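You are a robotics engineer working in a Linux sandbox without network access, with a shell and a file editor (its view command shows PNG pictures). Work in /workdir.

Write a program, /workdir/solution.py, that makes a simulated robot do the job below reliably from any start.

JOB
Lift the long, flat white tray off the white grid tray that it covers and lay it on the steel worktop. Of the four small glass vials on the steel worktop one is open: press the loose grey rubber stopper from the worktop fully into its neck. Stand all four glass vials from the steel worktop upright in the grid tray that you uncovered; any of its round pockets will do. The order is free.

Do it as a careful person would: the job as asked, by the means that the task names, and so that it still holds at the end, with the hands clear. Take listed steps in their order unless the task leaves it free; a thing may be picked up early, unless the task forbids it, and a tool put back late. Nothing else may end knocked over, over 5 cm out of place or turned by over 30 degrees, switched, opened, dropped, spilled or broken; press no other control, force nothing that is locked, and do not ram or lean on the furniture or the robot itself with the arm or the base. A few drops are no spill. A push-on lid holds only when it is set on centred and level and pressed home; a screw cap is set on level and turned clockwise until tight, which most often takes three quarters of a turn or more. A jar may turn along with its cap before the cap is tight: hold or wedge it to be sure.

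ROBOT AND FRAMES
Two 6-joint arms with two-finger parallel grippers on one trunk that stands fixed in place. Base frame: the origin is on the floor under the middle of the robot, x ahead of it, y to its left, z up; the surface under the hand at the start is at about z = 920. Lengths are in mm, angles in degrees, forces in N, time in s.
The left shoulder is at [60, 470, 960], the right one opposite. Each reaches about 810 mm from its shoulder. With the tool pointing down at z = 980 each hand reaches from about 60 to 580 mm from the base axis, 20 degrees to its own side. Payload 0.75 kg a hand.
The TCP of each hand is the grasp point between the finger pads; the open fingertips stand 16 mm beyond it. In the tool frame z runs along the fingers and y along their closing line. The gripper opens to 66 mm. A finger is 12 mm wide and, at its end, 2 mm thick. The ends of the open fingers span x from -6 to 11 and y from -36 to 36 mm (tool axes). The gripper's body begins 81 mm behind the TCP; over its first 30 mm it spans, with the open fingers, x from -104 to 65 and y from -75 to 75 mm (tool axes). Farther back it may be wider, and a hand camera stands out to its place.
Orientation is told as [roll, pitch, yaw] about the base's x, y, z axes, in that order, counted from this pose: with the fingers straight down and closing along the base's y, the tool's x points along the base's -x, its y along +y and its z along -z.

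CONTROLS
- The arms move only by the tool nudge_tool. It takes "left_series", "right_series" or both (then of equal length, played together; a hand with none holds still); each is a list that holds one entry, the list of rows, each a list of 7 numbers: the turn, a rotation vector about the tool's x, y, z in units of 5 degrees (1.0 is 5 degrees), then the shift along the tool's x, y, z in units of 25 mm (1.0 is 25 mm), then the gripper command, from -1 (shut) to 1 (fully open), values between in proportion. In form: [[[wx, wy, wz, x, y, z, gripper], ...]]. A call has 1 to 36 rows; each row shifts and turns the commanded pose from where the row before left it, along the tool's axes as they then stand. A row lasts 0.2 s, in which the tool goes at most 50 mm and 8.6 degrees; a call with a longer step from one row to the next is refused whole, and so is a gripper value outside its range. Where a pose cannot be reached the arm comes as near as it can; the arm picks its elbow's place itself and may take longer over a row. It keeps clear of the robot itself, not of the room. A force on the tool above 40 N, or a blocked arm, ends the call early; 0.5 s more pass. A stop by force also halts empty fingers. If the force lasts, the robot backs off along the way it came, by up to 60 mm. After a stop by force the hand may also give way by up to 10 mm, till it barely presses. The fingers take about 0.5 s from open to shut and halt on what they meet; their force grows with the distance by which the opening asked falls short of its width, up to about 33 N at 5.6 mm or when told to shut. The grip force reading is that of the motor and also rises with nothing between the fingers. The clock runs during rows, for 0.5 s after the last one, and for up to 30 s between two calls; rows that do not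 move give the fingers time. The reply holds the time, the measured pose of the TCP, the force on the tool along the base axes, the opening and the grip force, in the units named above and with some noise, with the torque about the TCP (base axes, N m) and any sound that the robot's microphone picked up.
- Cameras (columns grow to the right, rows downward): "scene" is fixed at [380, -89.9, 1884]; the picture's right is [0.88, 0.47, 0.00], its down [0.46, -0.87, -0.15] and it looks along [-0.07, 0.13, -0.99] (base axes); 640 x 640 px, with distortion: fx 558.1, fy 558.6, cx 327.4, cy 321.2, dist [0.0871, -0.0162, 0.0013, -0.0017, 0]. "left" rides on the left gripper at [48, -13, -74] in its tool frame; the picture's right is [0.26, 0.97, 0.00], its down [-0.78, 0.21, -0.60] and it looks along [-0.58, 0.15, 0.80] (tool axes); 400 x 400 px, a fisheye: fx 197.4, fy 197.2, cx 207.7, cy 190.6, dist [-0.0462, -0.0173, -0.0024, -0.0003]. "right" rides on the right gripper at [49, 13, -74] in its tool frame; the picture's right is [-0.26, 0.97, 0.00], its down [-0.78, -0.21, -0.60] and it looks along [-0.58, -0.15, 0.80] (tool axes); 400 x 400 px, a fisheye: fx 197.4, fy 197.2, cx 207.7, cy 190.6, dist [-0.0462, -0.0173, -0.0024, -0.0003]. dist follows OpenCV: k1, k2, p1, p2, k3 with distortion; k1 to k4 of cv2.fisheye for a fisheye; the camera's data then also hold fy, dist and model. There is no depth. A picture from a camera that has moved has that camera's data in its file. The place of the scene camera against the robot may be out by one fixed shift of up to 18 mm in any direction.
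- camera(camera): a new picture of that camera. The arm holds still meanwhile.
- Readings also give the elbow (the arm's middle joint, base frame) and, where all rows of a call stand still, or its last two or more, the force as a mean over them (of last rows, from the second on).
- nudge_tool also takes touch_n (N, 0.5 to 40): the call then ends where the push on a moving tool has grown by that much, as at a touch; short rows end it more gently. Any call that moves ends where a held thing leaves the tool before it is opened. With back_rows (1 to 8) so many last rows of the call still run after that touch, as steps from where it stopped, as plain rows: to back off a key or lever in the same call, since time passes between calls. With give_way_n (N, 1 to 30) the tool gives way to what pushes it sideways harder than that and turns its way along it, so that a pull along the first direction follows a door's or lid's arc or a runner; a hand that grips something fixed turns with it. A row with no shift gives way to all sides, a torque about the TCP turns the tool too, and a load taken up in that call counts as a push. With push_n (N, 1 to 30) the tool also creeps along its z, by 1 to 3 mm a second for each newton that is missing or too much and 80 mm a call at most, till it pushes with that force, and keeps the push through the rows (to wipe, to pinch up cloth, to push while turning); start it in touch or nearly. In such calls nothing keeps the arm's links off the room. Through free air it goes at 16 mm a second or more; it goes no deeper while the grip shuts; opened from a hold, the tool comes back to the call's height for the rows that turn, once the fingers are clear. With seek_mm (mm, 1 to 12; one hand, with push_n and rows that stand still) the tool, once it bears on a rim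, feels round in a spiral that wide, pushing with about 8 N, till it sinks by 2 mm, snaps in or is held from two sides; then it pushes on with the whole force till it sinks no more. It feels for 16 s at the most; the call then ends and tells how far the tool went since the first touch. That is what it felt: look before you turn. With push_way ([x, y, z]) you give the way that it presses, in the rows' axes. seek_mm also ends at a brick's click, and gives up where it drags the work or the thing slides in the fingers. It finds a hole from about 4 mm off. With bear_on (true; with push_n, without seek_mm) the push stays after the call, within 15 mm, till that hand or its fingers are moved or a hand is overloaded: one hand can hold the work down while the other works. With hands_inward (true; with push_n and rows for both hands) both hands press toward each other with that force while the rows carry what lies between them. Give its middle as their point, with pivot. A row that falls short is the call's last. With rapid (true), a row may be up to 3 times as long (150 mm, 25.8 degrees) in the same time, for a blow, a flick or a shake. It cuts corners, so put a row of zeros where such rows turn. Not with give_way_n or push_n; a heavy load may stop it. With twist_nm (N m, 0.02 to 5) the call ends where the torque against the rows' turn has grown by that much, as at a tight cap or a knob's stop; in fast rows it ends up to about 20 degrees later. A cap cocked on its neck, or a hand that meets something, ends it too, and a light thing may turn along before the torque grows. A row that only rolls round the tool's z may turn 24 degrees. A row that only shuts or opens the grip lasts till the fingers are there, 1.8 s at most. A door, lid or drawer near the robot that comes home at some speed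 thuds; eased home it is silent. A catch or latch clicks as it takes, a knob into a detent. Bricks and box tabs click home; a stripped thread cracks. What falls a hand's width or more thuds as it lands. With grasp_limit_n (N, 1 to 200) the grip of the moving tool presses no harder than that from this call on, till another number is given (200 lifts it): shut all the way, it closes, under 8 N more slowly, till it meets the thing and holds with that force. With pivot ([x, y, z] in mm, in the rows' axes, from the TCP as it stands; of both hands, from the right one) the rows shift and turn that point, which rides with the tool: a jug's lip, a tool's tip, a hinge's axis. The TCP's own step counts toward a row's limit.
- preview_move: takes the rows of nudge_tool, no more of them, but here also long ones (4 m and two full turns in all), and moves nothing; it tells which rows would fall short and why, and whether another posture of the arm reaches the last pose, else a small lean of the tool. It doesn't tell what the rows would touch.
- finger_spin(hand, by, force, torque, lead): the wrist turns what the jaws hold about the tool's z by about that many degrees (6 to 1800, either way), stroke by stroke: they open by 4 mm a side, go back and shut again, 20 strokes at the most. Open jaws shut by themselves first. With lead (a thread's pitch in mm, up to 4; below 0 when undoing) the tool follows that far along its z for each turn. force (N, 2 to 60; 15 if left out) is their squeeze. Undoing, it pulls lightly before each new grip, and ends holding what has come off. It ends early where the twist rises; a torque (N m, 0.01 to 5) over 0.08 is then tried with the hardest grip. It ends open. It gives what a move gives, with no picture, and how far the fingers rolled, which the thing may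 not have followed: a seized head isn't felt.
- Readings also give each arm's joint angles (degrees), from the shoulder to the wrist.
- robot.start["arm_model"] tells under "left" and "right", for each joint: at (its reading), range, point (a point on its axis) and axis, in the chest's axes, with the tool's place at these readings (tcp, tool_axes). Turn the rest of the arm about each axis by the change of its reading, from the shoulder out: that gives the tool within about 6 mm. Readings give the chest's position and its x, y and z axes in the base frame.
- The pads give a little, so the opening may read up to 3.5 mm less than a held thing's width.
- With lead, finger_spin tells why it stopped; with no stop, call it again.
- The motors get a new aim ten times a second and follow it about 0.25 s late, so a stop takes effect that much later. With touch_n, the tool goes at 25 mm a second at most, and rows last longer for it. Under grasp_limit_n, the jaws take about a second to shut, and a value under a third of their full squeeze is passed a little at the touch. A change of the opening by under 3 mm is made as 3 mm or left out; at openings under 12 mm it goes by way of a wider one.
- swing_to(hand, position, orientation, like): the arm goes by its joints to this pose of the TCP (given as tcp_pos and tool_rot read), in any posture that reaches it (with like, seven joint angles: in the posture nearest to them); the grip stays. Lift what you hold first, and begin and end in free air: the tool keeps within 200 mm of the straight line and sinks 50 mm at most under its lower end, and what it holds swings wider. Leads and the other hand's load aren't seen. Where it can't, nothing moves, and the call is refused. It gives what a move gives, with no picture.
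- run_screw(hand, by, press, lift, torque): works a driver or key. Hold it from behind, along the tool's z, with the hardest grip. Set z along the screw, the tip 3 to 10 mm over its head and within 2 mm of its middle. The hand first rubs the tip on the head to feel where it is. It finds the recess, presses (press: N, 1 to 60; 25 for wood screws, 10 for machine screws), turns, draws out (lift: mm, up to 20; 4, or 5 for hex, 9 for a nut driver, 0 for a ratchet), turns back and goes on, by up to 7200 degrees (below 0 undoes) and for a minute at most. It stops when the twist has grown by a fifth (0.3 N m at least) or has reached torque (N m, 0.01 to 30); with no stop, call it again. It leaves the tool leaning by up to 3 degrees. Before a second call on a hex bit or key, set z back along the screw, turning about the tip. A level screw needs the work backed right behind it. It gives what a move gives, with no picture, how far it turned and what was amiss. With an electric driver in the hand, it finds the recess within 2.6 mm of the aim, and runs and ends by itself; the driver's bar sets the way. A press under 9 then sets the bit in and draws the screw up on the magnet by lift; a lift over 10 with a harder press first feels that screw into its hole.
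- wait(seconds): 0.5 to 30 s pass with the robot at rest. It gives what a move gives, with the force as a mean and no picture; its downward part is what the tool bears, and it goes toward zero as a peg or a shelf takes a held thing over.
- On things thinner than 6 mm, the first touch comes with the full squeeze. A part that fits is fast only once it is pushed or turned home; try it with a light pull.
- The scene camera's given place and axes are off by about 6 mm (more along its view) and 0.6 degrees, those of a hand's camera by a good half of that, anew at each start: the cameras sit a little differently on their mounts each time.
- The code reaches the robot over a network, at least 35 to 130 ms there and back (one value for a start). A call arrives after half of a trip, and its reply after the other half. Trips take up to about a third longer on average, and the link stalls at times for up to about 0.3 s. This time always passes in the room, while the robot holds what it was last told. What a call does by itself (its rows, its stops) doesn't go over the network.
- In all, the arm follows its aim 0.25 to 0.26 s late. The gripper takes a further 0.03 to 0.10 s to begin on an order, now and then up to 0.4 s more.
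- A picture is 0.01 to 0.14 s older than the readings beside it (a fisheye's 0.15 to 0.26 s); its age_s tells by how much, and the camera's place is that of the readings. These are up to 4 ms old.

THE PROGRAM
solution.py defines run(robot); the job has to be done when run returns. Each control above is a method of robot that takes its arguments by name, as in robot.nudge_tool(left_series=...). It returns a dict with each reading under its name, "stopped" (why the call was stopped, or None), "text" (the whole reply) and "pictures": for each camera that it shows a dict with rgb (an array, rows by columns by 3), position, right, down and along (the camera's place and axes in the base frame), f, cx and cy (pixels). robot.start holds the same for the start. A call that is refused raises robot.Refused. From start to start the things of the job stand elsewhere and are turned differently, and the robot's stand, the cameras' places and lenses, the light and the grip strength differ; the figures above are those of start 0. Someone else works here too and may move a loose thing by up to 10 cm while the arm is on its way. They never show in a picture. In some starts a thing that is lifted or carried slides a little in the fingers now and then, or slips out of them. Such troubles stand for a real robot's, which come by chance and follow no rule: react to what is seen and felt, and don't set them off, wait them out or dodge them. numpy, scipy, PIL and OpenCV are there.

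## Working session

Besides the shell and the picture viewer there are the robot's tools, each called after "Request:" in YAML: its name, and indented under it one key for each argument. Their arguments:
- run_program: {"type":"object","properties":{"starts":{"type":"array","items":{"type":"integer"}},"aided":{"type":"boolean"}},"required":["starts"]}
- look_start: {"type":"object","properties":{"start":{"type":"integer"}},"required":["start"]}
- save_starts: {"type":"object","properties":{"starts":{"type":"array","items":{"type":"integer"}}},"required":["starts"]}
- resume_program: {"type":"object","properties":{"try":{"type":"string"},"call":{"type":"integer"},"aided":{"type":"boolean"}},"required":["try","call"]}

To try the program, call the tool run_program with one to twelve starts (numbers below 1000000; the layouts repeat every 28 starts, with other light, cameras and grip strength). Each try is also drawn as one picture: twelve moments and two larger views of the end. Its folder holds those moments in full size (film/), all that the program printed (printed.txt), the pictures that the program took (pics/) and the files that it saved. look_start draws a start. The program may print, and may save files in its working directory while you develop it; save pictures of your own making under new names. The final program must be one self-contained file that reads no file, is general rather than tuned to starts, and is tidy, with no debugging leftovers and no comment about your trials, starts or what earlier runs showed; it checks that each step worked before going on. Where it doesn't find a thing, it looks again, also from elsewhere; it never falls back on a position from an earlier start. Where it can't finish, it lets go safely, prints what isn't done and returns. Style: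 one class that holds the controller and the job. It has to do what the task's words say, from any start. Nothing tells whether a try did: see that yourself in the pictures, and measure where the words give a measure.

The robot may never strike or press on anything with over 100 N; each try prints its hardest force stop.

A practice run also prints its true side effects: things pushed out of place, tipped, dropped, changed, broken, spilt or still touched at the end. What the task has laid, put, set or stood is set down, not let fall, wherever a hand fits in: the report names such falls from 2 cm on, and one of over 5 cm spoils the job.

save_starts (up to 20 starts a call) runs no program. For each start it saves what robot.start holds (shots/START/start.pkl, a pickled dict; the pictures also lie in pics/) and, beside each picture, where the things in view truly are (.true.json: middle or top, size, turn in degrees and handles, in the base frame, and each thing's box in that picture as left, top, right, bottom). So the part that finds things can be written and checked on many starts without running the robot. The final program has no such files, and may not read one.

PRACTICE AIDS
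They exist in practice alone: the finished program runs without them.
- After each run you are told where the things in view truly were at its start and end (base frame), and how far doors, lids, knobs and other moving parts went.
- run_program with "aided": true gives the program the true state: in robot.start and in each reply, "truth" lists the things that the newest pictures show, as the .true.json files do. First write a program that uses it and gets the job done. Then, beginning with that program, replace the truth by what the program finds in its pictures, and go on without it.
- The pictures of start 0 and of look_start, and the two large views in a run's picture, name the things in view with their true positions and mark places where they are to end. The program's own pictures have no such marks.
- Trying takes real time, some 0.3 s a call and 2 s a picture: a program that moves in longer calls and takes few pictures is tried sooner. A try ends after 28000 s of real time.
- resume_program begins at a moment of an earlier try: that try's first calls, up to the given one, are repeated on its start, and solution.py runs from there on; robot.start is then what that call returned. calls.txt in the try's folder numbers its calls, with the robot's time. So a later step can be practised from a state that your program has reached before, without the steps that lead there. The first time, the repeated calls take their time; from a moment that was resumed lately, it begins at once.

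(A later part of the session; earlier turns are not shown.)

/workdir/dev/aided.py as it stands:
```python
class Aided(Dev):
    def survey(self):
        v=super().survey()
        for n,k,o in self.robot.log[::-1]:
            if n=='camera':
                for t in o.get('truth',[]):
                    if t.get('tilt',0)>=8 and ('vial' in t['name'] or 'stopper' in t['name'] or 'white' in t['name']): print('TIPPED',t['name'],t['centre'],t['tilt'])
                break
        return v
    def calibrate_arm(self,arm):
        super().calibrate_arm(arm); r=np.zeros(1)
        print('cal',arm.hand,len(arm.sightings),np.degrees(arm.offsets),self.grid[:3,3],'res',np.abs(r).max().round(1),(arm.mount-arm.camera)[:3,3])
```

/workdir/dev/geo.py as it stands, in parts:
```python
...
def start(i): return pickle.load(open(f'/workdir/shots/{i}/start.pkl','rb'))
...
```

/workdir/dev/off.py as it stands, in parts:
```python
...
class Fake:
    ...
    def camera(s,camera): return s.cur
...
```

Request:
run_program:
  starts: [2016,2017,2018,2019,2020,2021,2022,2023,2024,2025,2026,2027]

```text
start 2016: the program ran to its end; ended at 555 s after 324 calls; force stops 0; side effects: none; picture: runs/067_start2016/film.png
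truly, at the start (base frame, mm): flat white tray middle [430.0, 50.0, 957.0], turned -90.0 degrees; steel worktop top [427.0, 197.0, 920.0], turned -90.0 degrees; glass vial middle [328.0, -199.0, 944.0], turned 172.0 degrees; side grid tray middle [430.0, 50.0, 934.0], turned -90.0 degrees; stoppered vial middle [530.0, 250.0, 944.0], turned -90.0 degrees; stoppered vial middle [520.0, -150.0, 944.0], turned -90.0 degrees; stoppered vial middle [360.0, -250.0, 944.0], turned -90.0 degrees; rubber stopper middle [330.0, -150.0, 925.0], turned -90.0 degrees; rubber stopper middle [360.0, -250.0, 966.0], turned -90.0 degrees; rubber stopper middle [520.0, -150.0, 966.0], turned -90.0 degrees; rubber stopper middle [530.0, 250.0, 966.0], turned -90.0 degrees
truly, at the end (base frame, mm): flat white tray middle [362.0, 370.0, 929.0], turned -90.0 degrees; steel worktop top [427.0, 197.0, 920.0], turned -90.0 degrees; glass vial middle [358.0, -30.0, 956.0], turned 153.0 degrees; side grid tray middle [430.0, 50.0, 934.0], turned -90.0 degrees; stoppered vial middle [466.0, 131.0, 956.0], turned -106.0 degrees; stoppered vial middle [430.0, -32.0, 956.0], turned -75.0 degrees; stoppered vial middle [502.0, -31.0, 956.0], turned -82.0 degrees; rubber stopper middle [358.0, -30.0, 978.0], turned -85.0 degrees; rubber stopper middle [466.0, 131.0, 978.0], turned -106.0 degrees; rubber stopper middle [430.0, -32.0, 978.0], turned -75.0 degrees; rubber stopper middle [502.0, -31.0, 978.0], turned -82.0 degrees
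truly, parts that move: lane stop peg slides from 0 (shut) to 25 (open) mm: 0 at the start, 0 to 0 on the way, 0 at the end; infeed switch turns from 0 (shut) to 60 (open) degrees: 0 at the start, 0 to 0 on the way, 0 at the end; main switch turns from 0 (shut) to 60 (open) degrees: 60 at the start, 60 to 60 on the way, 60 at the end

start 2017: the program ran to its end; ended at 549 s after 331 calls; force stops 1, the hardest at 40 N; side effects: none; picture: runs/067_start2017/film.png
truly, at the start (base frame, mm): flat white tray middle [430.0, 50.0, 957.0], turned -90.0 degrees; steel worktop top [426.0, 197.0, 920.0], turned -90.0 degrees; glass vial middle [434.0, -293.0, 944.0], turned 72.0 degrees; side grid tray middle [430.0, 50.0, 934.0], turned -90.0 degrees; stoppered vial middle [530.0, 250.0, 944.0], turned -90.0 degrees; stoppered vial middle [520.0, -150.0, 944.0], turned -90.0 degrees; stoppered vial middle [360.0, -250.0, 944.0], turned -90.0 degrees; rubber stopper middle [360.0, -250.0, 966.0], turned -90.0 degrees; rubber stopper middle [330.0, -150.0, 925.0], turned -90.0 degrees; rubber stopper middle [520.0, -150.0, 966.0], turned -90.0 degrees; rubber stopper middle [530.0, 250.0, 966.0], turned -90.0 degrees
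truly, at the end (base frame, mm): flat white tray middle [368.0, 390.0, 929.0], turned -91.0 degrees; steel worktop top [426.0, 197.0, 920.0], turned -90.0 degrees; glass vial middle [356.0, -31.0, 956.0], turned 107.0 degrees; side grid tray middle [429.0, 49.0, 934.0], turned -90.0 degrees; stoppered vial middle [465.0, 130.0, 956.0], turned -106.0 degrees; stoppered vial middle [430.0, -31.0, 956.0], turned -75.0 degrees; stoppered vial middle [501.0, -33.0, 956.0], turned -66.0 degrees; rubber stopper middle [356.0, -31.0, 978.0], turned -81.0 degrees; rubber stopper middle [465.0, 130.0, 978.0], turned -106.0 degrees; rubber stopper middle [430.0, -31.0, 978.0], turned -75.0 degrees; rubber stopper middle [501.0, -33.0, 978.0], turned -66.0 degrees
truly, parts that move: lane stop peg slides from 0 (shut) to 25 (open) mm: 0 at the start, 0 to 0 on the way, 0 at the end; main switch turns from 0 (shut) to 60 (open) degrees: 60 at the start, 60 to 60 on the way, 60 at the end

start 2018: the program ran to its end; ended at 569 s after 321 calls; force stops 2, the hardest at 40 N; side effects: none; picture: runs/067_start2018/film.png
truly, at the start (base frame, mm): flat white tray middle [430.0, 50.0, 957.0], turned -90.0 degrees; steel worktop top [426.0, 197.0, 920.0], turned -90.0 degrees; glass vial middle [551.0, -247.0, 944.0], turned -180.0 degrees; side grid tray middle [430.0, 50.0, 934.0], turned -90.0 degrees; stoppered vial middle [530.0, 250.0, 944.0], turned -90.0 degrees; stoppered vial middle [520.0, -150.0, 944.0], turned -90.0 degrees; stoppered vial middle [360.0, -250.0, 944.0], turned -90.0 degrees; rubber stopper middle [360.0, -250.0, 966.0], turned -90.0 degrees; rubber stopper middle [330.0, -150.0, 925.0], turned -90.0 degrees;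 rubber stopper middle [520.0, -150.0, 966.0], turned -90.0 degrees; rubber stopper middle [530.0, 250.0, 966.0], turned -90.0 degrees
truly, at the end (base frame, mm): flat white tray middle [362.0, 371.0, 929.0], turned -90.0 degrees; steel worktop top [426.0, 197.0, 920.0], turned -90.0 degrees; glass vial middle [431.0, -31.0, 956.0], turned -153.0 degrees; side grid tray middle [430.0, 50.0, 934.0], turned -90.0 degrees; stoppered vial middle [466.0, 131.0, 956.0], turned -106.0 degrees; stoppered vial middle [356.0, -32.0, 956.0], turned -68.0 degrees; stoppered vial middle [502.0, -32.0, 956.0], turned -81.0 degrees; rubber stopper middle [356.0, -32.0, 978.0], turned -68.0 degrees; rubber stopper middle [466.0, 131.0, 978.0], turned -106.0 degrees; rubber stopper middle [431.0, -31.0, 978.0], turned -90.0 degrees; rubber stopper middle [502.0, -32.0, 978.0], turned -81.0 degrees
truly, parts that move: lane stop peg slides from 0 (shut) to 25 (open) mm: 0 at the start, 0 to 0 on the way, 0 at the end; main switch turns from 0 (shut) to 60 (open) degrees: 60 at the start, 60 to 60 on the way, 60 at the end
Setback: the arm was stopped on its way
Setback: the open vial is not where it was

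start 2019: the program ran to its end; ended at 529 s after 301 calls; force stops 1, the hardest at 40 N; side effects: none; picture: runs/067_start2019/film.png
truly, at the start (base frame, mm): flat white tray middle [430.0, 50.0, 957.0], turned -90.0 degrees; glass vial middle [440.0, -212.0, 944.0], turned 170.0 degrees; side grid tray middle [430.0, 50.0, 934.0], turned -90.0 degrees; stoppered vial middle [530.0, 250.0, 944.0], turned -90.0 degrees; stoppered vial middle [520.0, -150.0, 944.0], turned -90.0 degrees; stoppered vial middle [360.0, -250.0, 944.0], turned -90.0 degrees; rubber stopper middle [330.0, -150.0, 925.0], turned -90.0 degrees; rubber stopper middle [360.0, -250.0, 966.0], turned -90.0 degrees; rubber stopper middle [520.0, -150.0, 966.0], turned -90.0 degrees; rubber stopper middle [530.0, 250.0, 966.0], turned -90.0 degrees
truly, at the end (base frame, mm): flat white tray middle [363.0, 391.0, 929.0], turned -90.0 degrees; steel worktop top [427.0, 197.0, 920.0], turned -90.0 degrees; glass vial middle [357.0, -31.0, 956.0], turned -169.0 degrees; side grid tray middle [430.0, 50.0, 934.0], turned -90.0 degrees; stoppered vial middle [429.0, 131.0, 956.0], turned -108.0 degrees; stoppered vial middle [430.0, -32.0, 956.0], turned -75.0 degrees; stoppered vial middle [502.0, -32.0, 956.0], turned -81.0 degrees; rubber stopper middle [357.0, -31.0, 978.0], turned -84.0 degrees; rubber stopper middle [429.0, 131.0, 978.0], turned -108.0 degrees; rubber stopper middle [430.0, -32.0, 978.0], turned -75.0 degrees; rubber stopper middle [502.0, -32.0, 978.0], turned -81.0 degrees
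truly, parts that move: lane stop peg slides from 0 (shut) to 25 (open) mm: 0 at the start, 0 to 0 on the way, 0 at the end; infeed switch turns from 0 (shut) to 60 (open) degrees: 0 at the start, 0 to 0 on the way, 0 at the end; main switch turns from 0 (shut) to 60 (open) degrees: 60 at the start, 60 to 60 on the way, 60 at the end

start 2020: the program ran to its end; ended at 500 s after 303 calls; force stops 0; side effects: none; picture: runs/067_start2020/film.png
truly, at the start (base frame, mm): flat white tray middle [430.0, 50.0, 957.0], turned -90.0 degrees; steel worktop top [427.0, 197.0, 920.0], turned -90.0 degrees; glass vial middle [431.0, -272.0, 944.0], turned 147.0 degrees; side grid tray middle [430.0, 50.0, 934.0], turned -90.0 degrees; stoppered vial middle [530.0, 250.0, 944.0], turned -90.0 degrees; stoppered vial middle [520.0, -150.0, 944.0], turned -90.0 degrees; stoppered vial middle [360.0, -250.0, 944.0], turned -90.0 degrees; rubber stopper middle [360.0, -250.0, 966.0], turned -90.0 degrees; rubber stopper middle [330.0, -150.0, 925.0], turned -90.0 degrees; rubber stopper middle [520.0, -150.0, 966.0], turned -90.0 degrees; rubber stopper middle [530.0, 250.0, 966.0], turned -90.0 degrees; steel dish middle [330.0, -610.0, 929.0], turned -90.0 degrees
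truly, at the end (base frame, mm): flat white tray middle [362.0, 371.0, 929.0], turned -90.0 degrees; steel worktop top [427.0, 197.0, 920.0], turned -90.0 degrees; glass vial middle [357.0, -30.0, 956.0], turned 174.0 degrees; side grid tray middle [430.0, 50.0, 934.0], turned -90.0 degrees; stoppered vial middle [429.0, 131.0, 956.0], turned -108.0 degrees; stoppered vial middle [429.0, -32.0, 956.0], turned -74.0 degrees; stoppered vial middle [503.0, -32.0, 956.0], turned -81.0 degrees; rubber stopper middle [357.0, -30.0, 978.0], turned -82.0 degrees; rubber stopper middle [429.0, 131.0, 978.0], turned -108.0 degrees; rubber stopper middle [429.0, -32.0, 978.0], turned -74.0 degrees; rubber stopper middle [503.0, -32.0, 978.0], turned -81.0 degrees
truly, parts that move: lane stop peg slides from 0 (shut) to 25 (open) mm: 0 at the start, 0 to 0 on the way, 0 at the end; infeed switch turns from 0 (shut) to 60 (open) degrees: 0 at the start, 0 to 0 on the way, 0 at the end; main switch turns from 0 (shut) to 60 (open) degrees: 60 at the start, 60 to 60 on the way, 60 at the end

start 2021: the program ran to its end; ended at 554 s after 329 calls; force stops 1, the hardest at 40 N; side effects: none; picture: runs/067_start2021/film.png
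truly, at the start (base frame, mm): flat white tray middle [430.0, 50.0, 957.0], turned -90.0 degrees; steel worktop top [427.0, 197.0, 920.0], turned -90.0 degrees; glass vial middle [317.0, -113.0, 944.0], turned 100.0 degrees; side grid tray middle [430.0, 50.0, 934.0], turned -90.0 degrees; stoppered vial middle [530.0, 250.0, 944.0], turned -90.0 degrees; stoppered vial middle [520.0, -150.0, 944.0], turned -90.0 degrees; stoppered vial middle [360.0, -250.0, 944.0], turned -90.0 degrees; rubber stopper middle [330.0, -150.0, 925.0], turned -90.0 degrees; rubber stopper middle [360.0, -250.0, 966.0], turned -90.0 degrees; rubber stopper middle [520.0, -150.0, 966.0], turned -90.0 degrees; rubber stopper middle [530.0, 250.0, 966.0], turned -90.0 degrees
truly, at the end (base frame, mm): flat white tray middle [363.0, 369.0, 929.0], turned -90.0 degrees; steel worktop top [427.0, 197.0, 920.0], turned -90.0 degrees; glass vial middle [357.0, -30.0, 956.0], turned 101.0 degrees; side grid tray middle [430.0, 50.0, 934.0], turned -90.0 degrees; stoppered vial middle [429.0, 131.0, 956.0], turned -108.0 degrees; stoppered vial middle [429.0, -32.0, 956.0], turned -62.0 degrees; stoppered vial middle [504.0, -31.0, 956.0], turned -81.0 degrees; rubber stopper middle [357.0, -30.0, 978.0], turned -82.0 degrees; rubber stopper middle [429.0, 131.0, 978.0], turned -108.0 degrees; rubber stopper middle [429.0, -32.0, 978.0], turned -62.0 degrees; rubber stopper middle [504.0, -31.0, 978.0], turned -81.0 degrees
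truly, parts that move: lane stop peg slides from 0 (shut) to 25 (open) mm: 0 at the start, 0 to 0 on the way, 0 at the end; infeed switch turns from 0 (shut) to 60 (open) degrees: 0 at the start, 0 to 0 on the way, 0 at the end; main switch turns from 0 (shut) to 60 (open) degrees: 60 at the start, 60 to 60 on the way, 60 at the end

start 2022: the program ran to its end; ended at 505 s after 296 calls; force stops 0; side effects: none; picture: runs/067_start2022/film.png
truly, at the start (base frame, mm): flat white tray middle [430.0, 50.0, 957.0], turned -90.0 degrees; steel worktop top [427.0, 197.0, 920.0], turned -90.0 degrees; glass vial middle [367.0, -173.0, 944.0], turned 94.0 degrees; side grid tray middle [430.0, 50.0, 934.0], turned -90.0 degrees; stoppered vial middle [530.0, 250.0, 944.0], turned -90.0 degrees; stoppered vial middle [520.0, -150.0, 944.0], turned -90.0 degrees; stoppered vial middle [360.0, -250.0, 944.0], turned -90.0 degrees; rubber stopper middle [330.0, -150.0, 925.0], turned -90.0 degrees; rubber stopper middle [360.0, -250.0, 966.0], turned -90.0 degrees; rubber stopper middle [520.0, -150.0, 966.0], turned -90.0 degrees; rubber stopper middle [530.0, 250.0, 966.0], turned -90.0 degrees
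truly, at the end (base frame, mm): flat white tray middle [362.0, 372.0, 929.0], turned -90.0 degrees; steel worktop top [427.0, 197.0, 920.0], turned -90.0 degrees; glass vial middle [357.0, -32.0, 956.0], turned 106.0 degrees; side grid tray middle [430.0, 50.0, 934.0], turned -90.0 degrees; stoppered vial middle [430.0, 130.0, 956.0], turned -108.0 degrees; stoppered vial middle [429.0, -32.0, 956.0], turned -74.0 degrees; stoppered vial middle [502.0, -31.0, 956.0], turned -82.0 degrees; rubber stopper middle [357.0, -32.0, 978.0], turned -83.0 degrees; rubber stopper middle [430.0, 130.0, 978.0], turned -108.0 degrees; rubber stopper middle [429.0, -32.0, 978.0], turned -74.0 degrees; rubber stopper middle [502.0, -31.0, 978.0], turned -82.0 degrees
truly, parts that move: lane stop peg slides from 0 (shut) to 25 (open) mm: 0 at the start, 0 to 0 on the way, 0 at the end; infeed switch turns from 0 (shut) to 60 (open) degrees: 0 at the start, 0 to 0 on the way, 0 at the end

start 2023: the program ran to its end; ended at 530 s after 298 calls; force stops 0; side effects: none; picture: runs/067_start2023/film.png
truly, at the start (base frame, mm): flat white tray middle [430.0, 50.0, 957.0], turned -90.0 degrees; steel worktop top [426.0, 197.0, 920.0], turned -90.0 degrees; glass vial middle [546.0, -258.0, 944.0], turned -87.0 degrees; side grid tray middle [430.0, 50.0, 934.0], turned -90.0 degrees; stoppered vial middle [530.0, 250.0, 944.0], turned -90.0 degrees; stoppered vial middle [520.0, -150.0, 944.0], turned -90.0 degrees; stoppered vial middle [360.0, -250.0, 944.0], turned -90.0 degrees; rubber stopper middle [360.0, -250.0, 966.0], turned -90.0 degrees; rubber stopper middle [330.0, -150.0, 925.0], turned -90.0 degrees; rubber stopper middle [520.0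, -150.0, 966.0], turned -90.0 degrees; rubber stopper middle [530.0, 250.0, 966.0], turned -90.0 degrees
truly, at the end (base frame, mm): flat white tray middle [360.0, 369.0, 929.0], turned -90.0 degrees; steel worktop top [426.0, 197.0, 920.0], turned -90.0 degrees; glass vial middle [357.0, -31.0, 956.0], turned -55.0 degrees; side grid tray middle [430.0, 50.0, 934.0], turned -90.0 degrees; stoppered vial middle [467.0, 130.0, 956.0], turned -105.0 degrees; stoppered vial middle [430.0, -31.0, 956.0], turned -74.0 degrees; stoppered vial middle [502.0, -31.0, 956.0], turned -81.0 degrees; rubber stopper middle [357.0, -31.0, 978.0], turned -83.0 degrees; rubber stopper middle [467.0, 130.0, 978.0], turned -105.0 degrees; rubber stopper middle [430.0, -31.0, 978.0], turned -74.0 degrees; rubber stopper middle [502.0, -31.0, 978.0], turned -81.0 degrees
truly, parts that move: lane stop peg slides from 0 (shut) to 25 (open) mm: 0 at the start, 0 to 0 on the way, 0 at the end; main switch turns from 0 (shut) to 60 (open) degrees: 60 at the start, 60 to 60 on the way, 60 at the end; infeed switch turns from 0 (shut) to 60 (open) degrees: 0 at the start, 0 to 0 on the way, 0 at the end

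start 2024: the program ran to its end; ended at 540 s after 305 calls; force stops 0; side effects: none; picture: runs/067_start2024/film.png
truly, at the start (base frame, mm): flat white tray middle [430.0, 150.0, 957.0], turned -90.0 degrees; steel worktop top [427.0, 297.0, 920.0], turned -90.0 degrees; glass vial middle [449.0, -41.0, 944.0], turned 58.0 degrees; side grid tray middle [430.0, 150.0, 934.0], turned -90.0 degrees; stoppered vial middle [530.0, 350.0, 944.0], turned -90.0 degrees; stoppered vial middle [520.0, -50.0, 944.0], turned -90.0 degrees; stoppered vial middle [360.0, -150.0, 944.0], turned -90.0 degrees; rubber stopper middle [360.0, -150.0, 966.0], turned -90.0 degrees; rubber stopper middle [330.0, -50.0, 925.0], turned -90.0 degrees; rubber stopper middle [520.0, -50.0, 966.0], turned -90.0 degrees; rubber stopper middle [530.0, 350.0, 966.0], turned -90.0 degrees
truly, at the end (base frame, mm): flat white tray middle [369.0, 469.0, 929.0], turned -90.0 degrees; steel worktop top [427.0, 297.0, 920.0], turned -90.0 degrees; glass vial middle [358.0, 70.0, 956.0], turned 71.0 degrees; side grid tray middle [430.0, 150.0, 934.0], turned -90.0 degrees; stoppered vial middle [503.0, 231.0, 956.0], turned -103.0 degrees; stoppered vial middle [430.0, 69.0, 956.0], turned -95.0 degrees; stoppered vial middle [503.0, 69.0, 956.0], turned -58.0 degrees; rubber stopper middle [358.0, 70.0, 978.0], turned -81.0 degrees; rubber stopper middle [430.0, 69.0, 978.0], turned -95.0 degrees; steel dish middle [330.0, -510.0, 929.0], turned -90.0 degrees; rubber stopper middle [503.0, 231.0, 978.0], turned -103.0 degrees; rubber stopper middle [503.0, 69.0, 978.0], turned -58.0 degrees
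truly, parts that move: lane stop peg slides from 0 (shut) to 25 (open) mm: 0 at the start, 0 to 0 on the way, 0 at the end; infeed switch turns from 0 (shut) to 60 (open) degrees: 0 at the start, 0 to 0 on the way, 0 at the end; main switch turns from 0 (shut) to 60 (open) degrees: 60 at the start, 60 to 60 on the way, 60 at the end
Setback: the arm was stopped on its way

start 2025: the program ran to its end; ended at 523 s after 302 calls; force stops 0; side effects: none; picture: runs/067_start2025/film.png
truly, at the start (base frame, mm): flat white tray middle [430.0, 50.0, 957.0], turned -90.0 degrees; steel worktop top [426.0, 197.0, 920.0], turned -90.0 degrees; glass vial middle [503.0, -263.0, 944.0], turned -6.0 degrees; side grid tray middle [430.0, 50.0, 934.0], turned -90.0 degrees; stoppered vial middle [530.0, 250.0, 944.0], turned -90.0 degrees; stoppered vial middle [520.0, -150.0, 944.0], turned -90.0 degrees; stoppered vial middle [360.0, -250.0, 944.0], turned -90.0 degrees; rubber stopper middle [360.0, -250.0, 966.0], turned -90.0 degrees; rubber stopper middle [330.0, -150.0, 925.0], turned -90.0 degrees; rubber stopper middle [520.0, -150.0, 966.0], turned -90.0 degrees; rubber stopper middle [530.0, 250.0, 966.0], turned -90.0 degrees
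truly, at the end (base frame, mm): flat white tray middle [367.0, 431.0, 929.0], turned -90.0 degrees; steel worktop top [426.0, 197.0, 920.0], turned -90.0 degrees; glass vial middle [357.0, -31.0, 956.0], turned 25.0 degrees; side grid tray middle [430.0, 50.0, 934.0], turned -90.0 degrees; stoppered vial middle [430.0, 131.0, 956.0], turned -110.0 degrees; stoppered vial middle [430.0, -31.0, 956.0], turned -75.0 degrees; stoppered vial middle [502.0, -32.0, 956.0], turned -81.0 degrees; rubber stopper middle [357.0, -31.0, 978.0], turned -84.0 degrees; rubber stopper middle [430.0, 131.0, 978.0], turned -110.0 degrees; rubber stopper middle [430.0, -31.0, 978.0], turned -75.0 degrees; rubber stopper middle [502.0, -32.0, 978.0], turned -81.0 degrees
truly, parts that move: lane stop peg slides from 0 (shut) to 25 (open) mm: 0 at the start, 0 to 0 on the way, 0 at the end

start 2026: the program ran to its end; ended at 505 s after 296 calls; force stops 0; side effects: none; picture: runs/067_start2026/film.png
truly, at the start (base frame, mm): flat white tray middle [430.0, -50.0, 957.0], turned -90.0 degrees; steel worktop top [426.0, 97.0, 920.0], turned -90.0 degrees; glass vial middle [438.0, -255.0, 944.0], turned -97.0 degrees; side grid tray middle [430.0, -50.0, 934.0], turned -90.0 degrees; stoppered vial middle [530.0, 150.0, 944.0], turned -90.0 degrees; stoppered vial middle [520.0, -250.0, 944.0], turned -90.0 degrees; stoppered vial middle [360.0, -350.0, 944.0], turned -90.0 degrees; rubber stopper middle [360.0, -350.0, 966.0], turned -90.0 degrees; rubber stopper middle [330.0, -250.0, 925.0], turned -90.0 degrees; rubber stopper middle [520.0, -250.0, 966.0], turned -90.0 degrees; rubber stopper middle [530.0, 150.0, 966.0], turned -90.0 degrees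; digital scale tare button middle [294.0, 815.0, 939.0], slid to -0.0 (shut 0.0, open 2.0); digital scale middle [380.0, 870.0, 929.0], turned -90.0 degrees
truly, at the end (base frame, mm): flat white tray middle [361.0, 271.0, 929.0], turned -91.0 degrees; steel worktop top [426.0, 97.0, 920.0], turned -90.0 degrees; glass vial middle [430.0, -131.0, 956.0], turned -84.0 degrees; side grid tray middle [430.0, -50.0, 934.0], turned -90.0 degrees; stoppered vial middle [394.0, 31.0, 956.0], turned -121.0 degrees; stoppered vial middle [502.0, -132.0, 956.0], turned -74.0 degrees; stoppered vial middle [357.0, -132.0, 956.0], turned -63.0 degrees; rubber stopper middle [357.0, -132.0, 978.0], turned -63.0 degrees; rubber stopper middle [430.0, -131.0, 978.0], turned -91.0 degrees; rubber stopper middle [394.0, 31.0, 978.0], turned -121.0 degrees; rubber stopper middle [502.0, -132.0, 978.0], turned -74.0 degrees
truly, parts that move: digital scale tare button slides from 0 (shut) to 2 (open) mm: -0 at the start, -0 to -0 on the way, -0 at the end; lane stop peg slides from 0 (shut) to 25 (open) mm: 0 at the start, 0 to 0 on the way, 0 at the end; infeed switch turns from 0 (shut) to 60 (open) degrees: 0 at the start, 0 to 0 on the way, 0 at the end; main switch turns from 0 (shut) to 60 (open) degrees: 60 at the start, 60 to 60 on the way, 60 at the end

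start 2027: the program ran to its end; ended at 573 s after 315 calls; force stops 1, the hardest at 40 N; side effects: none; picture: runs/067_start2027/film.png
truly, at the start (base frame, mm): flat white tray middle [430.0, 50.0, 957.0], turned -90.0 degrees; steel worktop top [426.0, 197.0, 920.0], turned -90.0 degrees; glass vial middle [357.0, -295.0, 944.0], turned -12.0 degrees; side grid tray middle [430.0, 50.0, 934.0], turned -90.0 degrees; stoppered vial middle [530.0, 250.0, 944.0], turned -90.0 degrees; stoppered vial middle [520.0, -150.0, 944.0], turned -90.0 degrees; stoppered vial middle [360.0, -250.0, 944.0], turned -90.0 degrees; rubber stopper middle [360.0, -250.0, 966.0], turned -90.0 degrees; rubber stopper middle [330.0, -150.0, 925.0], turned -90.0 degrees; rubber stopper middle [520.0, -150.0, 966.0], turned -90.0 degrees; rubber stopper middle [530.0, 250.0, 966.0], turned -90.0 degrees; steel dish middle [330.0, -610.0, 929.0], turned -90.0 degrees
truly, at the end (base frame, mm): flat white tray middle [361.0, 371.0, 929.0], turned -90.0 degrees; steel worktop top [426.0, 197.0, 920.0], turned -90.0 degrees; glass vial middle [358.0, -31.0, 956.0], turned -3.0 degrees; side grid tray middle [430.0, 50.0, 934.0], turned -90.0 degrees; stoppered vial middle [430.0, 131.0, 956.0], turned -112.0 degrees; stoppered vial middle [430.0, -32.0, 956.0], turned -74.0 degrees; stoppered vial middle [502.0, -31.0, 956.0], turned -80.0 degrees; rubber stopper middle [358.0, -31.0, 978.0], turned -80.0 degrees; rubber stopper middle [430.0, 131.0, 978.0], turned -112.0 degrees; rubber stopper middle [430.0, -32.0, 978.0], turned -74.0 degrees; rubber stopper middle [502.0, -31.0, 978.0], turned -80.0 degrees
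truly, parts that move: lane stop peg slides from 0 (shut) to 25 (open) mm: 0 at the start, 0 to 0 on the way, 0 at the end; infeed switch turns from 0 (shut) to 60 (open) degrees: 0 at the start, 0 to 0 on the way, 0 at the end; main switch turns from 0 (shut) to 60 (open) degrees: 60 at the start, 60 to 60 on the way, 60 at the end; outfeed switch turns from 0 (shut) to 60 (open) degrees: 0 at the start, 0 to 0 on the way, 0 at the end
Setback: the open vial is not where it was
```

View /workdir/runs/067_start2018/film.png

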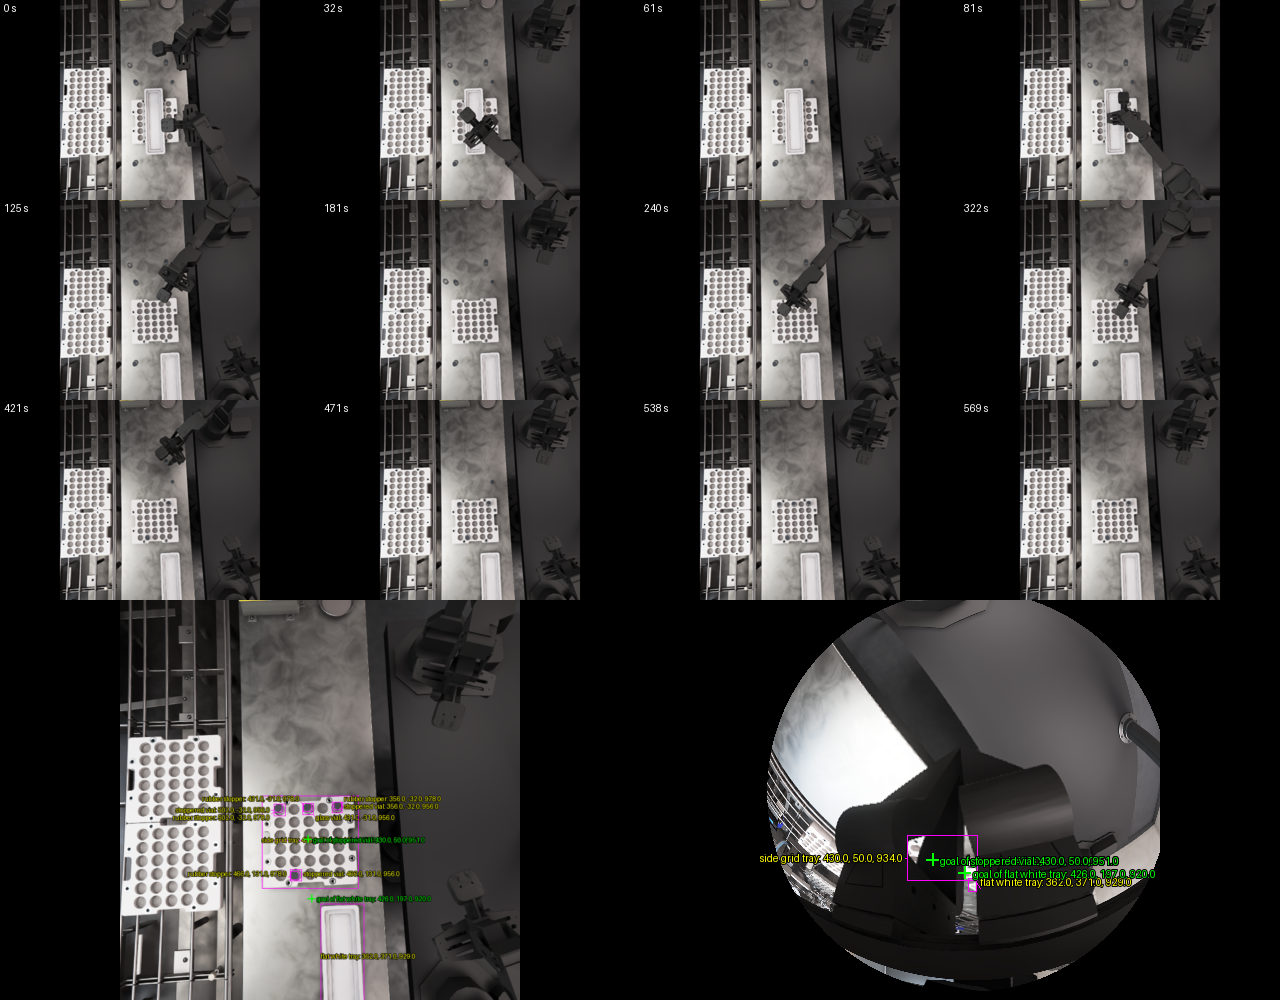

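```bash
cd /workdir/runs; ls 067_start2018; head -5 067_start2018/calls.txt; for s in 2016 2017 2018 2019 2020 2021 2022 2023 2024 2025 2026 2027; do echo == $s; grep -n -i "stop\|thud\|snap\|reach\|left the\|slip" 067_start$s/calls.txt | cut -c1-220 | head; cat 067_start$s/printed.txt; done
```

```text
calls.txt
film
film.png
pics
printed.txt
solution.py
1 0.8 s swing_to
2 1.6 s swing_to
3 6.8 s nudge_tool
4 7.6 s swing_to
5 12.8 s nudge_tool
== 2016
== 2017
== 2018
Setback: the arm was stopped on its way
Setback: the open vial is not where it was
== 2019
== 2020
== 2021
== 2022
== 2023
== 2024
Setback: the arm was stopped on its way
== 2025
== 2026
== 2027
Setback: the open vial is not where it was
```

```bash
cd /workdir/runs; for s in 2018 2024; do echo == $s; awk '{printf "%s:%s:%s ", $1,$2,substr($4,1,2)} END{print ""}' 067_start$s/calls.txt | cut -c1-2600; ls 067_start$s/pics | grep png | tr '\n' ' ' | cut -c1-1200; echo; done; cat /tmp/exp_job.py; cat /workdir/dev/build.sh; ls /workdir/dev
```

```text
== 2018
1:0.8:sw 2:1.6:sw 3:6.8:nu 4:7.6:sw 5:12.8:nu 6:13.6:sw 7:13.7:ca 8:20.2:nu 9:21.4:nu 10:22.5:wa 11:22.6:ca 12:24.0:nu 13:25.1:wa 14:25.2:ca 15:26.6:nu 16:27.6:wa 17:27.7:ca 18:31.4:nu 19:32.5:wa 20:32.6:ca 21:36.5:nu 22:37.6:wa 23:37.7:ca 24:42.5:nu 25:43.6:wa 26:43.7:ca 27:48.1:nu 28:49.1:wa 29:49.2:ca 30:53.3:nu 31:54.4:wa 32:54.5:ca 33:59.7:nu 34:60.5:sw 35:60.6:ca 36:68.4:nu 37:71.0:nu 38:71.1:ca 39:73.5:nu 40:75.9:nu 41:77.7:nu 42:78.7:nu 43:79.8:nu 44:80.8:nu 45:80.9:ca 46:83.2:nu 47:85.5:nu 48:92.2:nu 49:94.8:nu 50:95.9:nu 51:96.9:nu 52:97.9:nu 53:98.9:nu 54:99.9:nu 55:100.8:nu 56:102.8:nu 57:106.8:nu 58:111.6:nu 59:112.4:sw 60:112.5:ca 61:118.6:nu 62:119.8:nu 63:120.8:wa 64:120.9:ca 65:122.6:nu 66:123.6:wa 67:123.7:ca 68:125.1:nu 69:126.2:wa 70:126.3:ca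 71:130.2:nu 72:131.2:wa 73:131.3:ca 74:135.6:nu 75:136.7:wa 76:136.8:ca 77:142.1:nu 78:143.2:wa 79:143.3:ca 80:147.9:nu 81:148.9:wa 82:149.0:ca 83:151.3:nu 84:152.1:sw 85:157.5:nu 86:158.3:sw 87:158.4:ca 88:167.1:nu 89:168.2:wa 90:168.3:ca 91:171.1:nu 92:172.2:wa 93:172.3:ca 94:174.3:nu 95:180.7:nu 96:181.5:sw 97:181.6:ca 98:191.6:nu 99:192.7:wa 100:192.8:ca 101:195.6:nu 102:196.6:wa 103:196.7:ca 104:199.2:nu 105:201.5:nu 106:203.9:nu 107:206.1:nu 108:207.1:nu 109:208.1:nu 110:209.2:wa 111:209.2:ca 112:212.1:nu 113:215.5:nu 114:216.6:nu 115:221.7:nu 116:222.8:wa 117:222.9:ca 118:224.7:nu 119:225.7:nu 120:226.7:nu 121:227.7:nu 122:230.2:nu 123:232.6:nu 124:235.0:nu 125:236.0:nu 126:237.0:nu 127:237.9:nu 128:238.9:nu 129:239.9:nu 130:240.9:nu 131:241.9:nu 132:242.8:nu 133:243.8:nu 134:244.8:nu 135:246.6:nu 136:249.8:nu 137:250.9:nu 138:257.0:nu 139:257.8:sw 140:257.8:ca 141:266.4:nu 142:267.5:wa 143:267.6:ca 144:270.4:nu 145:271.5:wa 146:271.5:ca 147:274.0:nu 148:276.4:nu 149:278.8:nu 150:281.2:nu 151:283.5:nu 152:284.5:nu 153:285.6:wa 154:285.7:ca 155:287.9:nu 156:291.7:nu 157:292.9:nu 158:297.7:nu 159:298.7:wa 160:298.8:ca 161:301.0:nu 162:302.0:nu 163:303.0:nu 164:305.4:nu 165:306.4:nu 166:307.4:nu 167:308.4:nu 168:309.4:nu 169:310.3:nu 170:311.3:nu 171:312.3:nu 172:313.3:nu 173:314.2:nu 174:315.2:nu 175:316.2:nu 176:318.4:nu 177:321.6:nu 178:327.0:nu 179:327.8:sw 180:327.9:ca 181:336.6:nu 182:337.7:wa 183:337.8:ca 184:340.6:nu 185:341.7:wa 186:341.7:ca 187:344.1:nu 188:346.6:nu 189:348.9:nu 190:351.1:nu 191:352.1:nu 192:353.1:nu 193:354.1:nu 194:355.1:wa 195:355.2:ca 196:358.0:nu 197:360.6:nu 198:361.8:nu 199:365.8:nu 200:366.9:wa 201:367.0:ca 202:368.2:nu 203:370.6:nu 204:372.9:nu 205:375.3:nu 206:377.7:nu 207:378.9:nu 208:379.9:nu 209:380.9:nu 210:381.8:nu 211:382.8:nu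 212:383.8:nu 213:384.8:
000_left.png 000_right.png 000_scene.png 009_scene.png 014_left.png 017_left.png 021_left.png 025_left.png 029_left.png 033_left.png 037_left.png 041_left.png 045_scene.png 049_scene.png 057_scene.png 075_scene.png 080_right.png 083_right.png 087_right.png 090_right.png 094_right.png 098_right.png 101_right.png 107_scene.png 111_right.png 114_right.png 119_scene.png 123_right.png 126_right.png 135_right.png 142_right.png 168_scene.png 171_right.png 175_right.png 183_right.png 190_right.png 212_scene.png 215_left.png 218_left.png 228_left.png 235_left.png 255_scene.png 258_right.png 261_right.png 271_right.png 276_right.png 300_scene.png 303_right.png 306_right.png 316_right.png 322_right.png 344_scene.png 347_right.png 362_scene.png 

== 2024
1:0.8:sw 2:1.6:sw 3:6.8:nu 4:7.7:sw 5:12.9:nu 6:13.7:sw 7:13.8:ca 8:19.4:nu 9:20.6:nu 10:21.7:wa 11:21.8:ca 12:23.2:nu 13:24.3:wa 14:24.4:ca 15:25.8:nu 16:26.9:wa 17:27.0:ca 18:30.4:nu 19:31.5:wa 20:31.6:ca 21:35.6:nu 22:36.7:wa 23:36.8:ca 24:41.8:nu 25:42.9:wa 26:42.9:ca 27:47.4:nu 28:48.5:wa 29:48.6:ca 30:52.8:nu 31:53.9:wa 32:53.9:ca 33:58.9:nu 34:59.8:sw 35:59.8:ca 36:66.6:nu 37:69.2:nu 38:69.3:ca 39:71.8:nu 40:73.6:nu 41:74.6:nu 42:75.6:nu 43:76.6:nu 44:77.6:nu 45:77.7:ca 46:79.9:nu 47:82.3:nu 48:88.9:nu 49:91.3:nu 50:92.1:sw 51:94.3:nu 52:97.7:nu 53:103.1:nu 54:103.9:sw 55:104.0:ca 56:109.9:nu 57:111.1:nu 58:112.2:wa 59:112.2:ca 60:113.9:nu 61:115.0:wa 62:115.1:ca 63:116.7:nu 64:117.8:wa 65:117.9:ca 66:122.0:nu 67:123.1:wa 68:123.2:ca 69:128.2:nu 70:129.3:wa 71:129.4:ca 72:135.2:nu 73:136.3:wa 74:136.4:ca 75:141.5:nu 76:142.6:wa 77:142.7:ca 78:147.3:nu 79:148.4:wa 80:148.4:ca 81:155.1:nu 82:155.9:sw 83:156.3:ca 84:164.7:nu 85:165.8:wa 86:165.9:ca 87:168.9:nu 88:170.0:wa 89:170.1:ca 90:172.5:nu 91:174.7:nu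 92:175.7:nu 93:176.7:nu 94:177.7:nu 95:178.7:nu 96:179.8:wa 97:179.9:ca 98:181.9:nu 99:184.7:nu 100:185.7:nu 101:189.7:nu 102:190.8:wa 103:190.9:ca 104:193.3:nu 105:195.7:nu 106:198.1:nu 107:199.5:nu 108:200.6:nu 109:201.6:nu 110:202.8:nu 111:203.7:nu 112:204.8:nu 113:205.8:nu 114:206.8:nu 115:207.8:nu 116:208.8:nu 117:210.8:nu 118:214.2:nu 119:215.4:nu 120:221.4:nu 121:222.2:sw 122:222.3:ca 123:231.5:nu 124:232.6:wa 125:232.7:ca 126:235.5:nu 127:236.6:wa 128:236.7:ca 129:239.1:nu 130:241.5:nu 131:243.9:nu 132:246.3:nu 133:247.3:nu 134:248.3:nu 135:249.3:nu 136:250.4:wa 137:250.5:ca 138:252.8:nu 139:255.8:nu 140:256.8:nu 141:261.0:nu 142:262.1:wa 143:262.1:ca 144:264.6:nu 145:265.8:nu 146:266.8:nu 147:267.8:nu 148:268.8:nu 149:269.8:nu 150:270.8:nu 151:271.8:nu 152:272.8:nu 153:273.8:nu 154:274.8:nu 155:275.8:nu 156:276.8:nu 157:277.7:nu 158:279.7:nu 159:283.1:nu 160:284.1:nu 161:290.6:nu 162:291.4:sw 163:291.5:ca 164:300.2:nu 165:301.3:wa 166:301.4:ca 167:304.2:nu 168:305.3:wa 169:305.4:ca 170:307.8:nu 171:310.2:nu 172:312.6:nu 173:313.6:nu 174:314.6:nu 175:315.7:nu 176:316.8:wa 177:316.9:ca 178:318.9:nu 179:321.5:nu 180:322.5:nu 181:326.3:nu 182:327.4:wa 183:327.5:ca 184:329.9:nu 185:332.5:nu 186:334.9:nu 187:337.3:nu 188:339.7:nu 189:340.9:nu 190:341.9:nu 191:342.9:nu 192:343.9:nu 193:344.9:nu 194:345.9:nu 195:346.9:nu 196:347.9:nu 197:348.9:nu 198:349.9:nu 199:350.9:nu 200:351.9:nu 201:354.1:nu 202:357.3:nu 203:363.5:nu 204:364.3:sw 205:364.4:ca 206:374.0:nu 207:375.0:wa 208:375.1:ca 209:378.0:nu 210:379.1:wa 211:379.2:ca 212:381.6:nu 213:384.
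000_left.png 000_right.png 000_scene.png 009_scene.png 014_left.png 017_left.png 021_left.png 025_left.png 029_left.png 033_left.png 037_left.png 041_left.png 045_scene.png 049_scene.png 057_scene.png 070_scene.png 075_right.png 078_right.png 082_right.png 086_right.png 089_right.png 093_right.png 097_right.png 100_right.png 104_scene.png 108_right.png 111_right.png 120_right.png 127_right.png 149_scene.png 152_right.png 156_right.png 166_right.png 173_right.png 195_scene.png 198_left.png 201_left.png 210_left.png 217_left.png 241_scene.png 244_left.png 247_left.png 257_left.png 264_left.png 286_scene.png 289_left.png 292_left.png 302_left.png 308_left.png 327_scene.png 330_left.png 347_scene.png 

def experiment(robot):
    import sys,io,contextlib
    class Tee(io.StringIO):
        def write(s,t): return super().write(t if t in('\n',' ') or not s.getvalue().endswith('\n') else '%d '%(len(robot.log)-1)+t)
    buf=Tee(); buf.write('\n')
    try:
        with contextlib.redirect_stdout(buf): Aided(robot).work()
    finally:
        open('out.txt','w').write(buf.getvalue()); seen=set()
        for l in buf.getvalue().split('\n'):
            b=l.partition(' ')[2]
            if b.startswith(('Setback','STOPPED','TIPPED','Not done','LOST','GRID')) and b[:30] not in seen and 'limit at 40' not in b: seen.add(b[:30]); print(l[:100])
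cd /workdir; touch /tmp/res.py; (cat src/00_head.py; echo; cat src/[1-8]*.py dev/harness.py dev/aided.py /tmp/res.py /tmp/exp.py) > solution.py; python3 -c "import solution"; python3 dev/lint.py solution.py
aided.py
base.py
build.sh
case.py
ds_add.py
ds_fall.py
ds_pocket.py
ds_scene.py
ds_shots.py
ds_take.py
final.sh
geo.py
gridfit.py
harness.py
lint.py
mkres.py
mont.py
moved.py
off.py
slid.py
slides.py
story.py
sub.py
t_fill.py
t_find.py
t_shots.py
```

```bash
cd /workdir; cat dev/aided.py | head -80; cat dev/harness.py | head -60; cp /tmp/exp_job.py /tmp/exp.py; : > /tmp/res.py; sh dev/build.sh
```

```text
class Aided(Dev):
    def survey(self):
        v=super().survey()
        for n,k,o in self.robot.log[::-1]:
            if n=='camera':
                for t in o.get('truth',[]):
                    if t.get('tilt',0)>=8 and ('vial' in t['name'] or 'stopper' in t['name'] or 'white' in t['name']): print('TIPPED',t['name'],t['centre'],t['tilt'])
                break
        return v
    def calibrate_arm(self,arm):
        super().calibrate_arm(arm); r=np.zeros(1)
        print('cal',arm.hand,len(arm.sightings),np.degrees(arm.offsets),self.grid[:3,3],'res',np.abs(r).max().round(1),(arm.mount-arm.camera)[:3,3])


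import pickle, time, traceback
class Logged:
    def __init__(s, robot):
        s.r = robot; s.start = robot.start; s.Refused = robot.Refused; s.log = [('start', {}, dict(robot.start))]
    def __getattr__(s, name):
        def f(**k):
            o = getattr(s.r, name)(**k); s.log.append((name, k, dict(o)))
            if o.get('stopped'): print('STOPPED', len(s.log) - 1, o['stopped'])
            return o
        return f
    def save(s): pickle.dump(s.log, open('log.pkl', 'wb'))
def state_of(J):
    import copy
    return copy.deepcopy(dict(grid=J.grid, tray=J.tray, things=J.things, scene=J.scene_correction,
        arms={h: {k: getattr(a, k) for k in ('mount', 'mount_by_fingers', 'offsets', 'slack', 'sightings', 'opening')} for h, a in J.arms.items()}))
def restore(J, S):
    J.grid, J.tray, J.things, J.scene_correction = S['grid'], S['tray'], S['things'], S['scene']
    for h, a in J.arms.items():
        for k, v in S['arms'][h].items(): setattr(a, k, v)
class Dev(VialJob):
    def look(self, arm=None):
        v = super().look(arm); log = self.robot.log
        log[-1][2]['state'] = state_of(self); log[-1][2]['by'] = [f.name for f in traceback.extract_stack()[-3:-1]]
        return v
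def run(robot):
    np.set_printoptions(precision=2, suppress=True, linewidth=220, sign=' ')
    r = Logged(robot)
    try: experiment(r)
    except Exception as e: print('CRASH',repr(e),[(f.name,f.lineno) for f in traceback.extract_tb(e.__traceback__)[-4:]])
    finally: r.save()
```

Request:
run_program:
  starts: [2018,2024,2027]
  aided: true

```text
start 2018: the program ran to its end; ended at 591 s after 373 calls; force stops 0; side effects: none; picture: runs/068_start2018/film.png
truly, at the start (base frame, mm): flat white tray middle [430.0, 50.0, 957.0], turned -90.0 degrees; steel worktop top [426.0, 197.0, 920.0], turned -90.0 degrees; glass vial middle [551.0, -247.0, 944.0], turned -180.0 degrees; side grid tray middle [430.0, 50.0, 934.0], turned -90.0 degrees; stoppered vial middle [530.0, 250.0, 944.0], turned -90.0 degrees; stoppered vial middle [520.0, -150.0, 944.0], turned -90.0 degrees; stoppered vial middle [360.0, -250.0, 944.0], turned -90.0 degrees; rubber stopper middle [360.0, -250.0, 966.0], turned -90.0 degrees; rubber stopper middle [330.0, -150.0, 925.0], turned -90.0 degrees; rubber stopper middle [520.0, -150.0, 966.0], turned -90.0 degrees; rubber stopper middle [530.0, 250.0, 966.0], turned -90.0 degrees
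truly, at the end (base frame, mm): flat white tray middle [360.0, 370.0, 929.0], turned -90.0 degrees; steel worktop top [426.0, 197.0, 920.0], turned -90.0 degrees; glass vial middle [356.0, -31.0, 956.0], turned -147.0 degrees; side grid tray middle [430.0, 50.0, 934.0], turned -90.0 degrees; stoppered vial middle [466.0, 132.0, 956.0], turned -106.0 degrees; stoppered vial middle [431.0, -31.0, 956.0], turned -75.0 degrees; stoppered vial middle [503.0, -32.0, 956.0], turned -81.0 degrees; rubber stopper middle [356.0, -31.0, 978.0], turned -83.0 degrees; rubber stopper middle [466.0, 132.0, 978.0], turned -106.0 degrees; rubber stopper middle [431.0, -31.0, 978.0], turned -75.0 degrees; rubber stopper middle [503.0, -32.0, 978.0], turned -81.0 degrees
truly, parts that move: lane stop peg slides from 0 (shut) to 25 (open) mm: 0 at the start, 0 to 0 on the way, 0 at the end; main switch turns from 0 (shut) to 60 (open) degrees: 60 at the start, 60 to 60 on the way, 60 at the end

start 2024: the program ran to its end; ended at 577 s after 365 calls; force stops 0; side effects: none; picture: runs/068_start2024/film.png
truly, at the start (base frame, mm): flat white tray middle [430.0, 150.0, 957.0], turned -90.0 degrees; steel worktop top [427.0, 297.0, 920.0], turned -90.0 degrees; glass vial middle [449.0, -41.0, 944.0], turned 58.0 degrees; side grid tray middle [430.0, 150.0, 934.0], turned -90.0 degrees; stoppered vial middle [530.0, 350.0, 944.0], turned -90.0 degrees; stoppered vial middle [520.0, -50.0, 944.0], turned -90.0 degrees; stoppered vial middle [360.0, -150.0, 944.0], turned -90.0 degrees; rubber stopper middle [360.0, -150.0, 966.0], turned -90.0 degrees; rubber stopper middle [330.0, -50.0, 925.0], turned -90.0 degrees; rubber stopper middle [520.0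, -50.0, 966.0], turned -90.0 degrees; rubber stopper middle [530.0, 350.0, 966.0], turned -90.0 degrees
truly, at the end (base frame, mm): flat white tray middle [359.0, 470.0, 929.0], turned -90.0 degrees; steel worktop top [427.0, 297.0, 920.0], turned -90.0 degrees; glass vial middle [358.0, 69.0, 956.0], turned 73.0 degrees; side grid tray middle [430.0, 150.0, 934.0], turned -90.0 degrees; stoppered vial middle [502.0, 231.0, 956.0], turned -103.0 degrees; stoppered vial middle [431.0, 69.0, 956.0], turned -95.0 degrees; stoppered vial middle [502.0, 68.0, 956.0], turned -59.0 degrees; rubber stopper middle [358.0, 69.0, 978.0], turned -80.0 degrees; rubber stopper middle [431.0, 69.0, 978.0], turned -95.0 degrees; steel dish middle [330.0, -510.0, 929.0], turned -90.0 degrees; rubber stopper middle [502.0, 231.0, 978.0], turned -103.0 degrees; rubber stopper middle [502.0, 68.0, 978.0], turned -59.0 degrees
truly, parts that move: lane stop peg slides from 0 (shut) to 25 (open) mm: 0 at the start, 0 to 0 on the way, 0 at the end; infeed switch turns from 0 (shut) to 60 (open) degrees: 0 at the start, 0 to 0 on the way, 0 at the end; main switch turns from 0 (shut) to 60 (open) degrees: 60 at the start, 60 to 60 on the way, 60 at the end

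start 2027: the program ran to its end; ended at 568 s after 343 calls; force stops 0; side effects: none; picture: runs/068_start2027/film.png
truly, at the start (base frame, mm): flat white tray middle [430.0, 50.0, 957.0], turned -90.0 degrees; steel worktop top [426.0, 197.0, 920.0], turned -90.0 degrees; glass vial middle [357.0, -295.0, 944.0], turned -12.0 degrees; side grid tray middle [430.0, 50.0, 934.0], turned -90.0 degrees; stoppered vial middle [530.0, 250.0, 944.0], turned -90.0 degrees; stoppered vial middle [520.0, -150.0, 944.0], turned -90.0 degrees; stoppered vial middle [360.0, -250.0, 944.0], turned -90.0 degrees; rubber stopper middle [360.0, -250.0, 966.0], turned -90.0 degrees; rubber stopper middle [330.0, -150.0, 925.0], turned -90.0 degrees; rubber stopper middle [520.0, -150.0, 966.0], turned -90.0 degrees; rubber stopper middle [530.0, 250.0, 966.0], turned -90.0 degrees; steel dish middle [330.0, -610.0, 929.0], turned -90.0 degrees
truly, at the end (base frame, mm): flat white tray middle [362.0, 371.0, 929.0], turned -90.0 degrees; steel worktop top [426.0, 197.0, 920.0], turned -90.0 degrees; glass vial middle [358.0, -30.0, 956.0], turned -12.0 degrees; side grid tray middle [430.0, 50.0, 934.0], turned -90.0 degrees; stoppered vial middle [430.0, 132.0, 956.0], turned -110.0 degrees; stoppered vial middle [430.0, -32.0, 956.0], turned -74.0 degrees; stoppered vial middle [503.0, -32.0, 956.0], turned -81.0 degrees; rubber stopper middle [358.0, -30.0, 978.0], turned -82.0 degrees; rubber stopper middle [430.0, 132.0, 978.0], turned -110.0 degrees; rubber stopper middle [430.0, -32.0, 978.0], turned -74.0 degrees; rubber stopper middle [503.0, -32.0, 978.0], turned -81.0 degrees
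truly, parts that move: lane stop peg slides from 0 (shut) to 25 (open) mm: 0 at the start, 0 to 0 on the way, 0 at the end; infeed switch turns from 0 (shut) to 60 (open) degrees: 0 at the start, 0 to 0 on the way, 0 at the end; main switch turns from 0 (shut) to 60 (open) degrees: 60 at the start, 60 to 60 on the way, 60 at the end; outfeed switch turns from 0 (shut) to 60 (open) degrees: 0 at the start, 0 to 0 on the way, 0 at the end
```

```bash
cd /workdir; cat > solution.py <<'E'
def run(robot):
    print(robot.start.get("stopped"))
    print(robot.start["text"][:1500])
    for c in ("scene","left","right"):
        robot.camera(camera=c)
E
```

```text
(no output)
```

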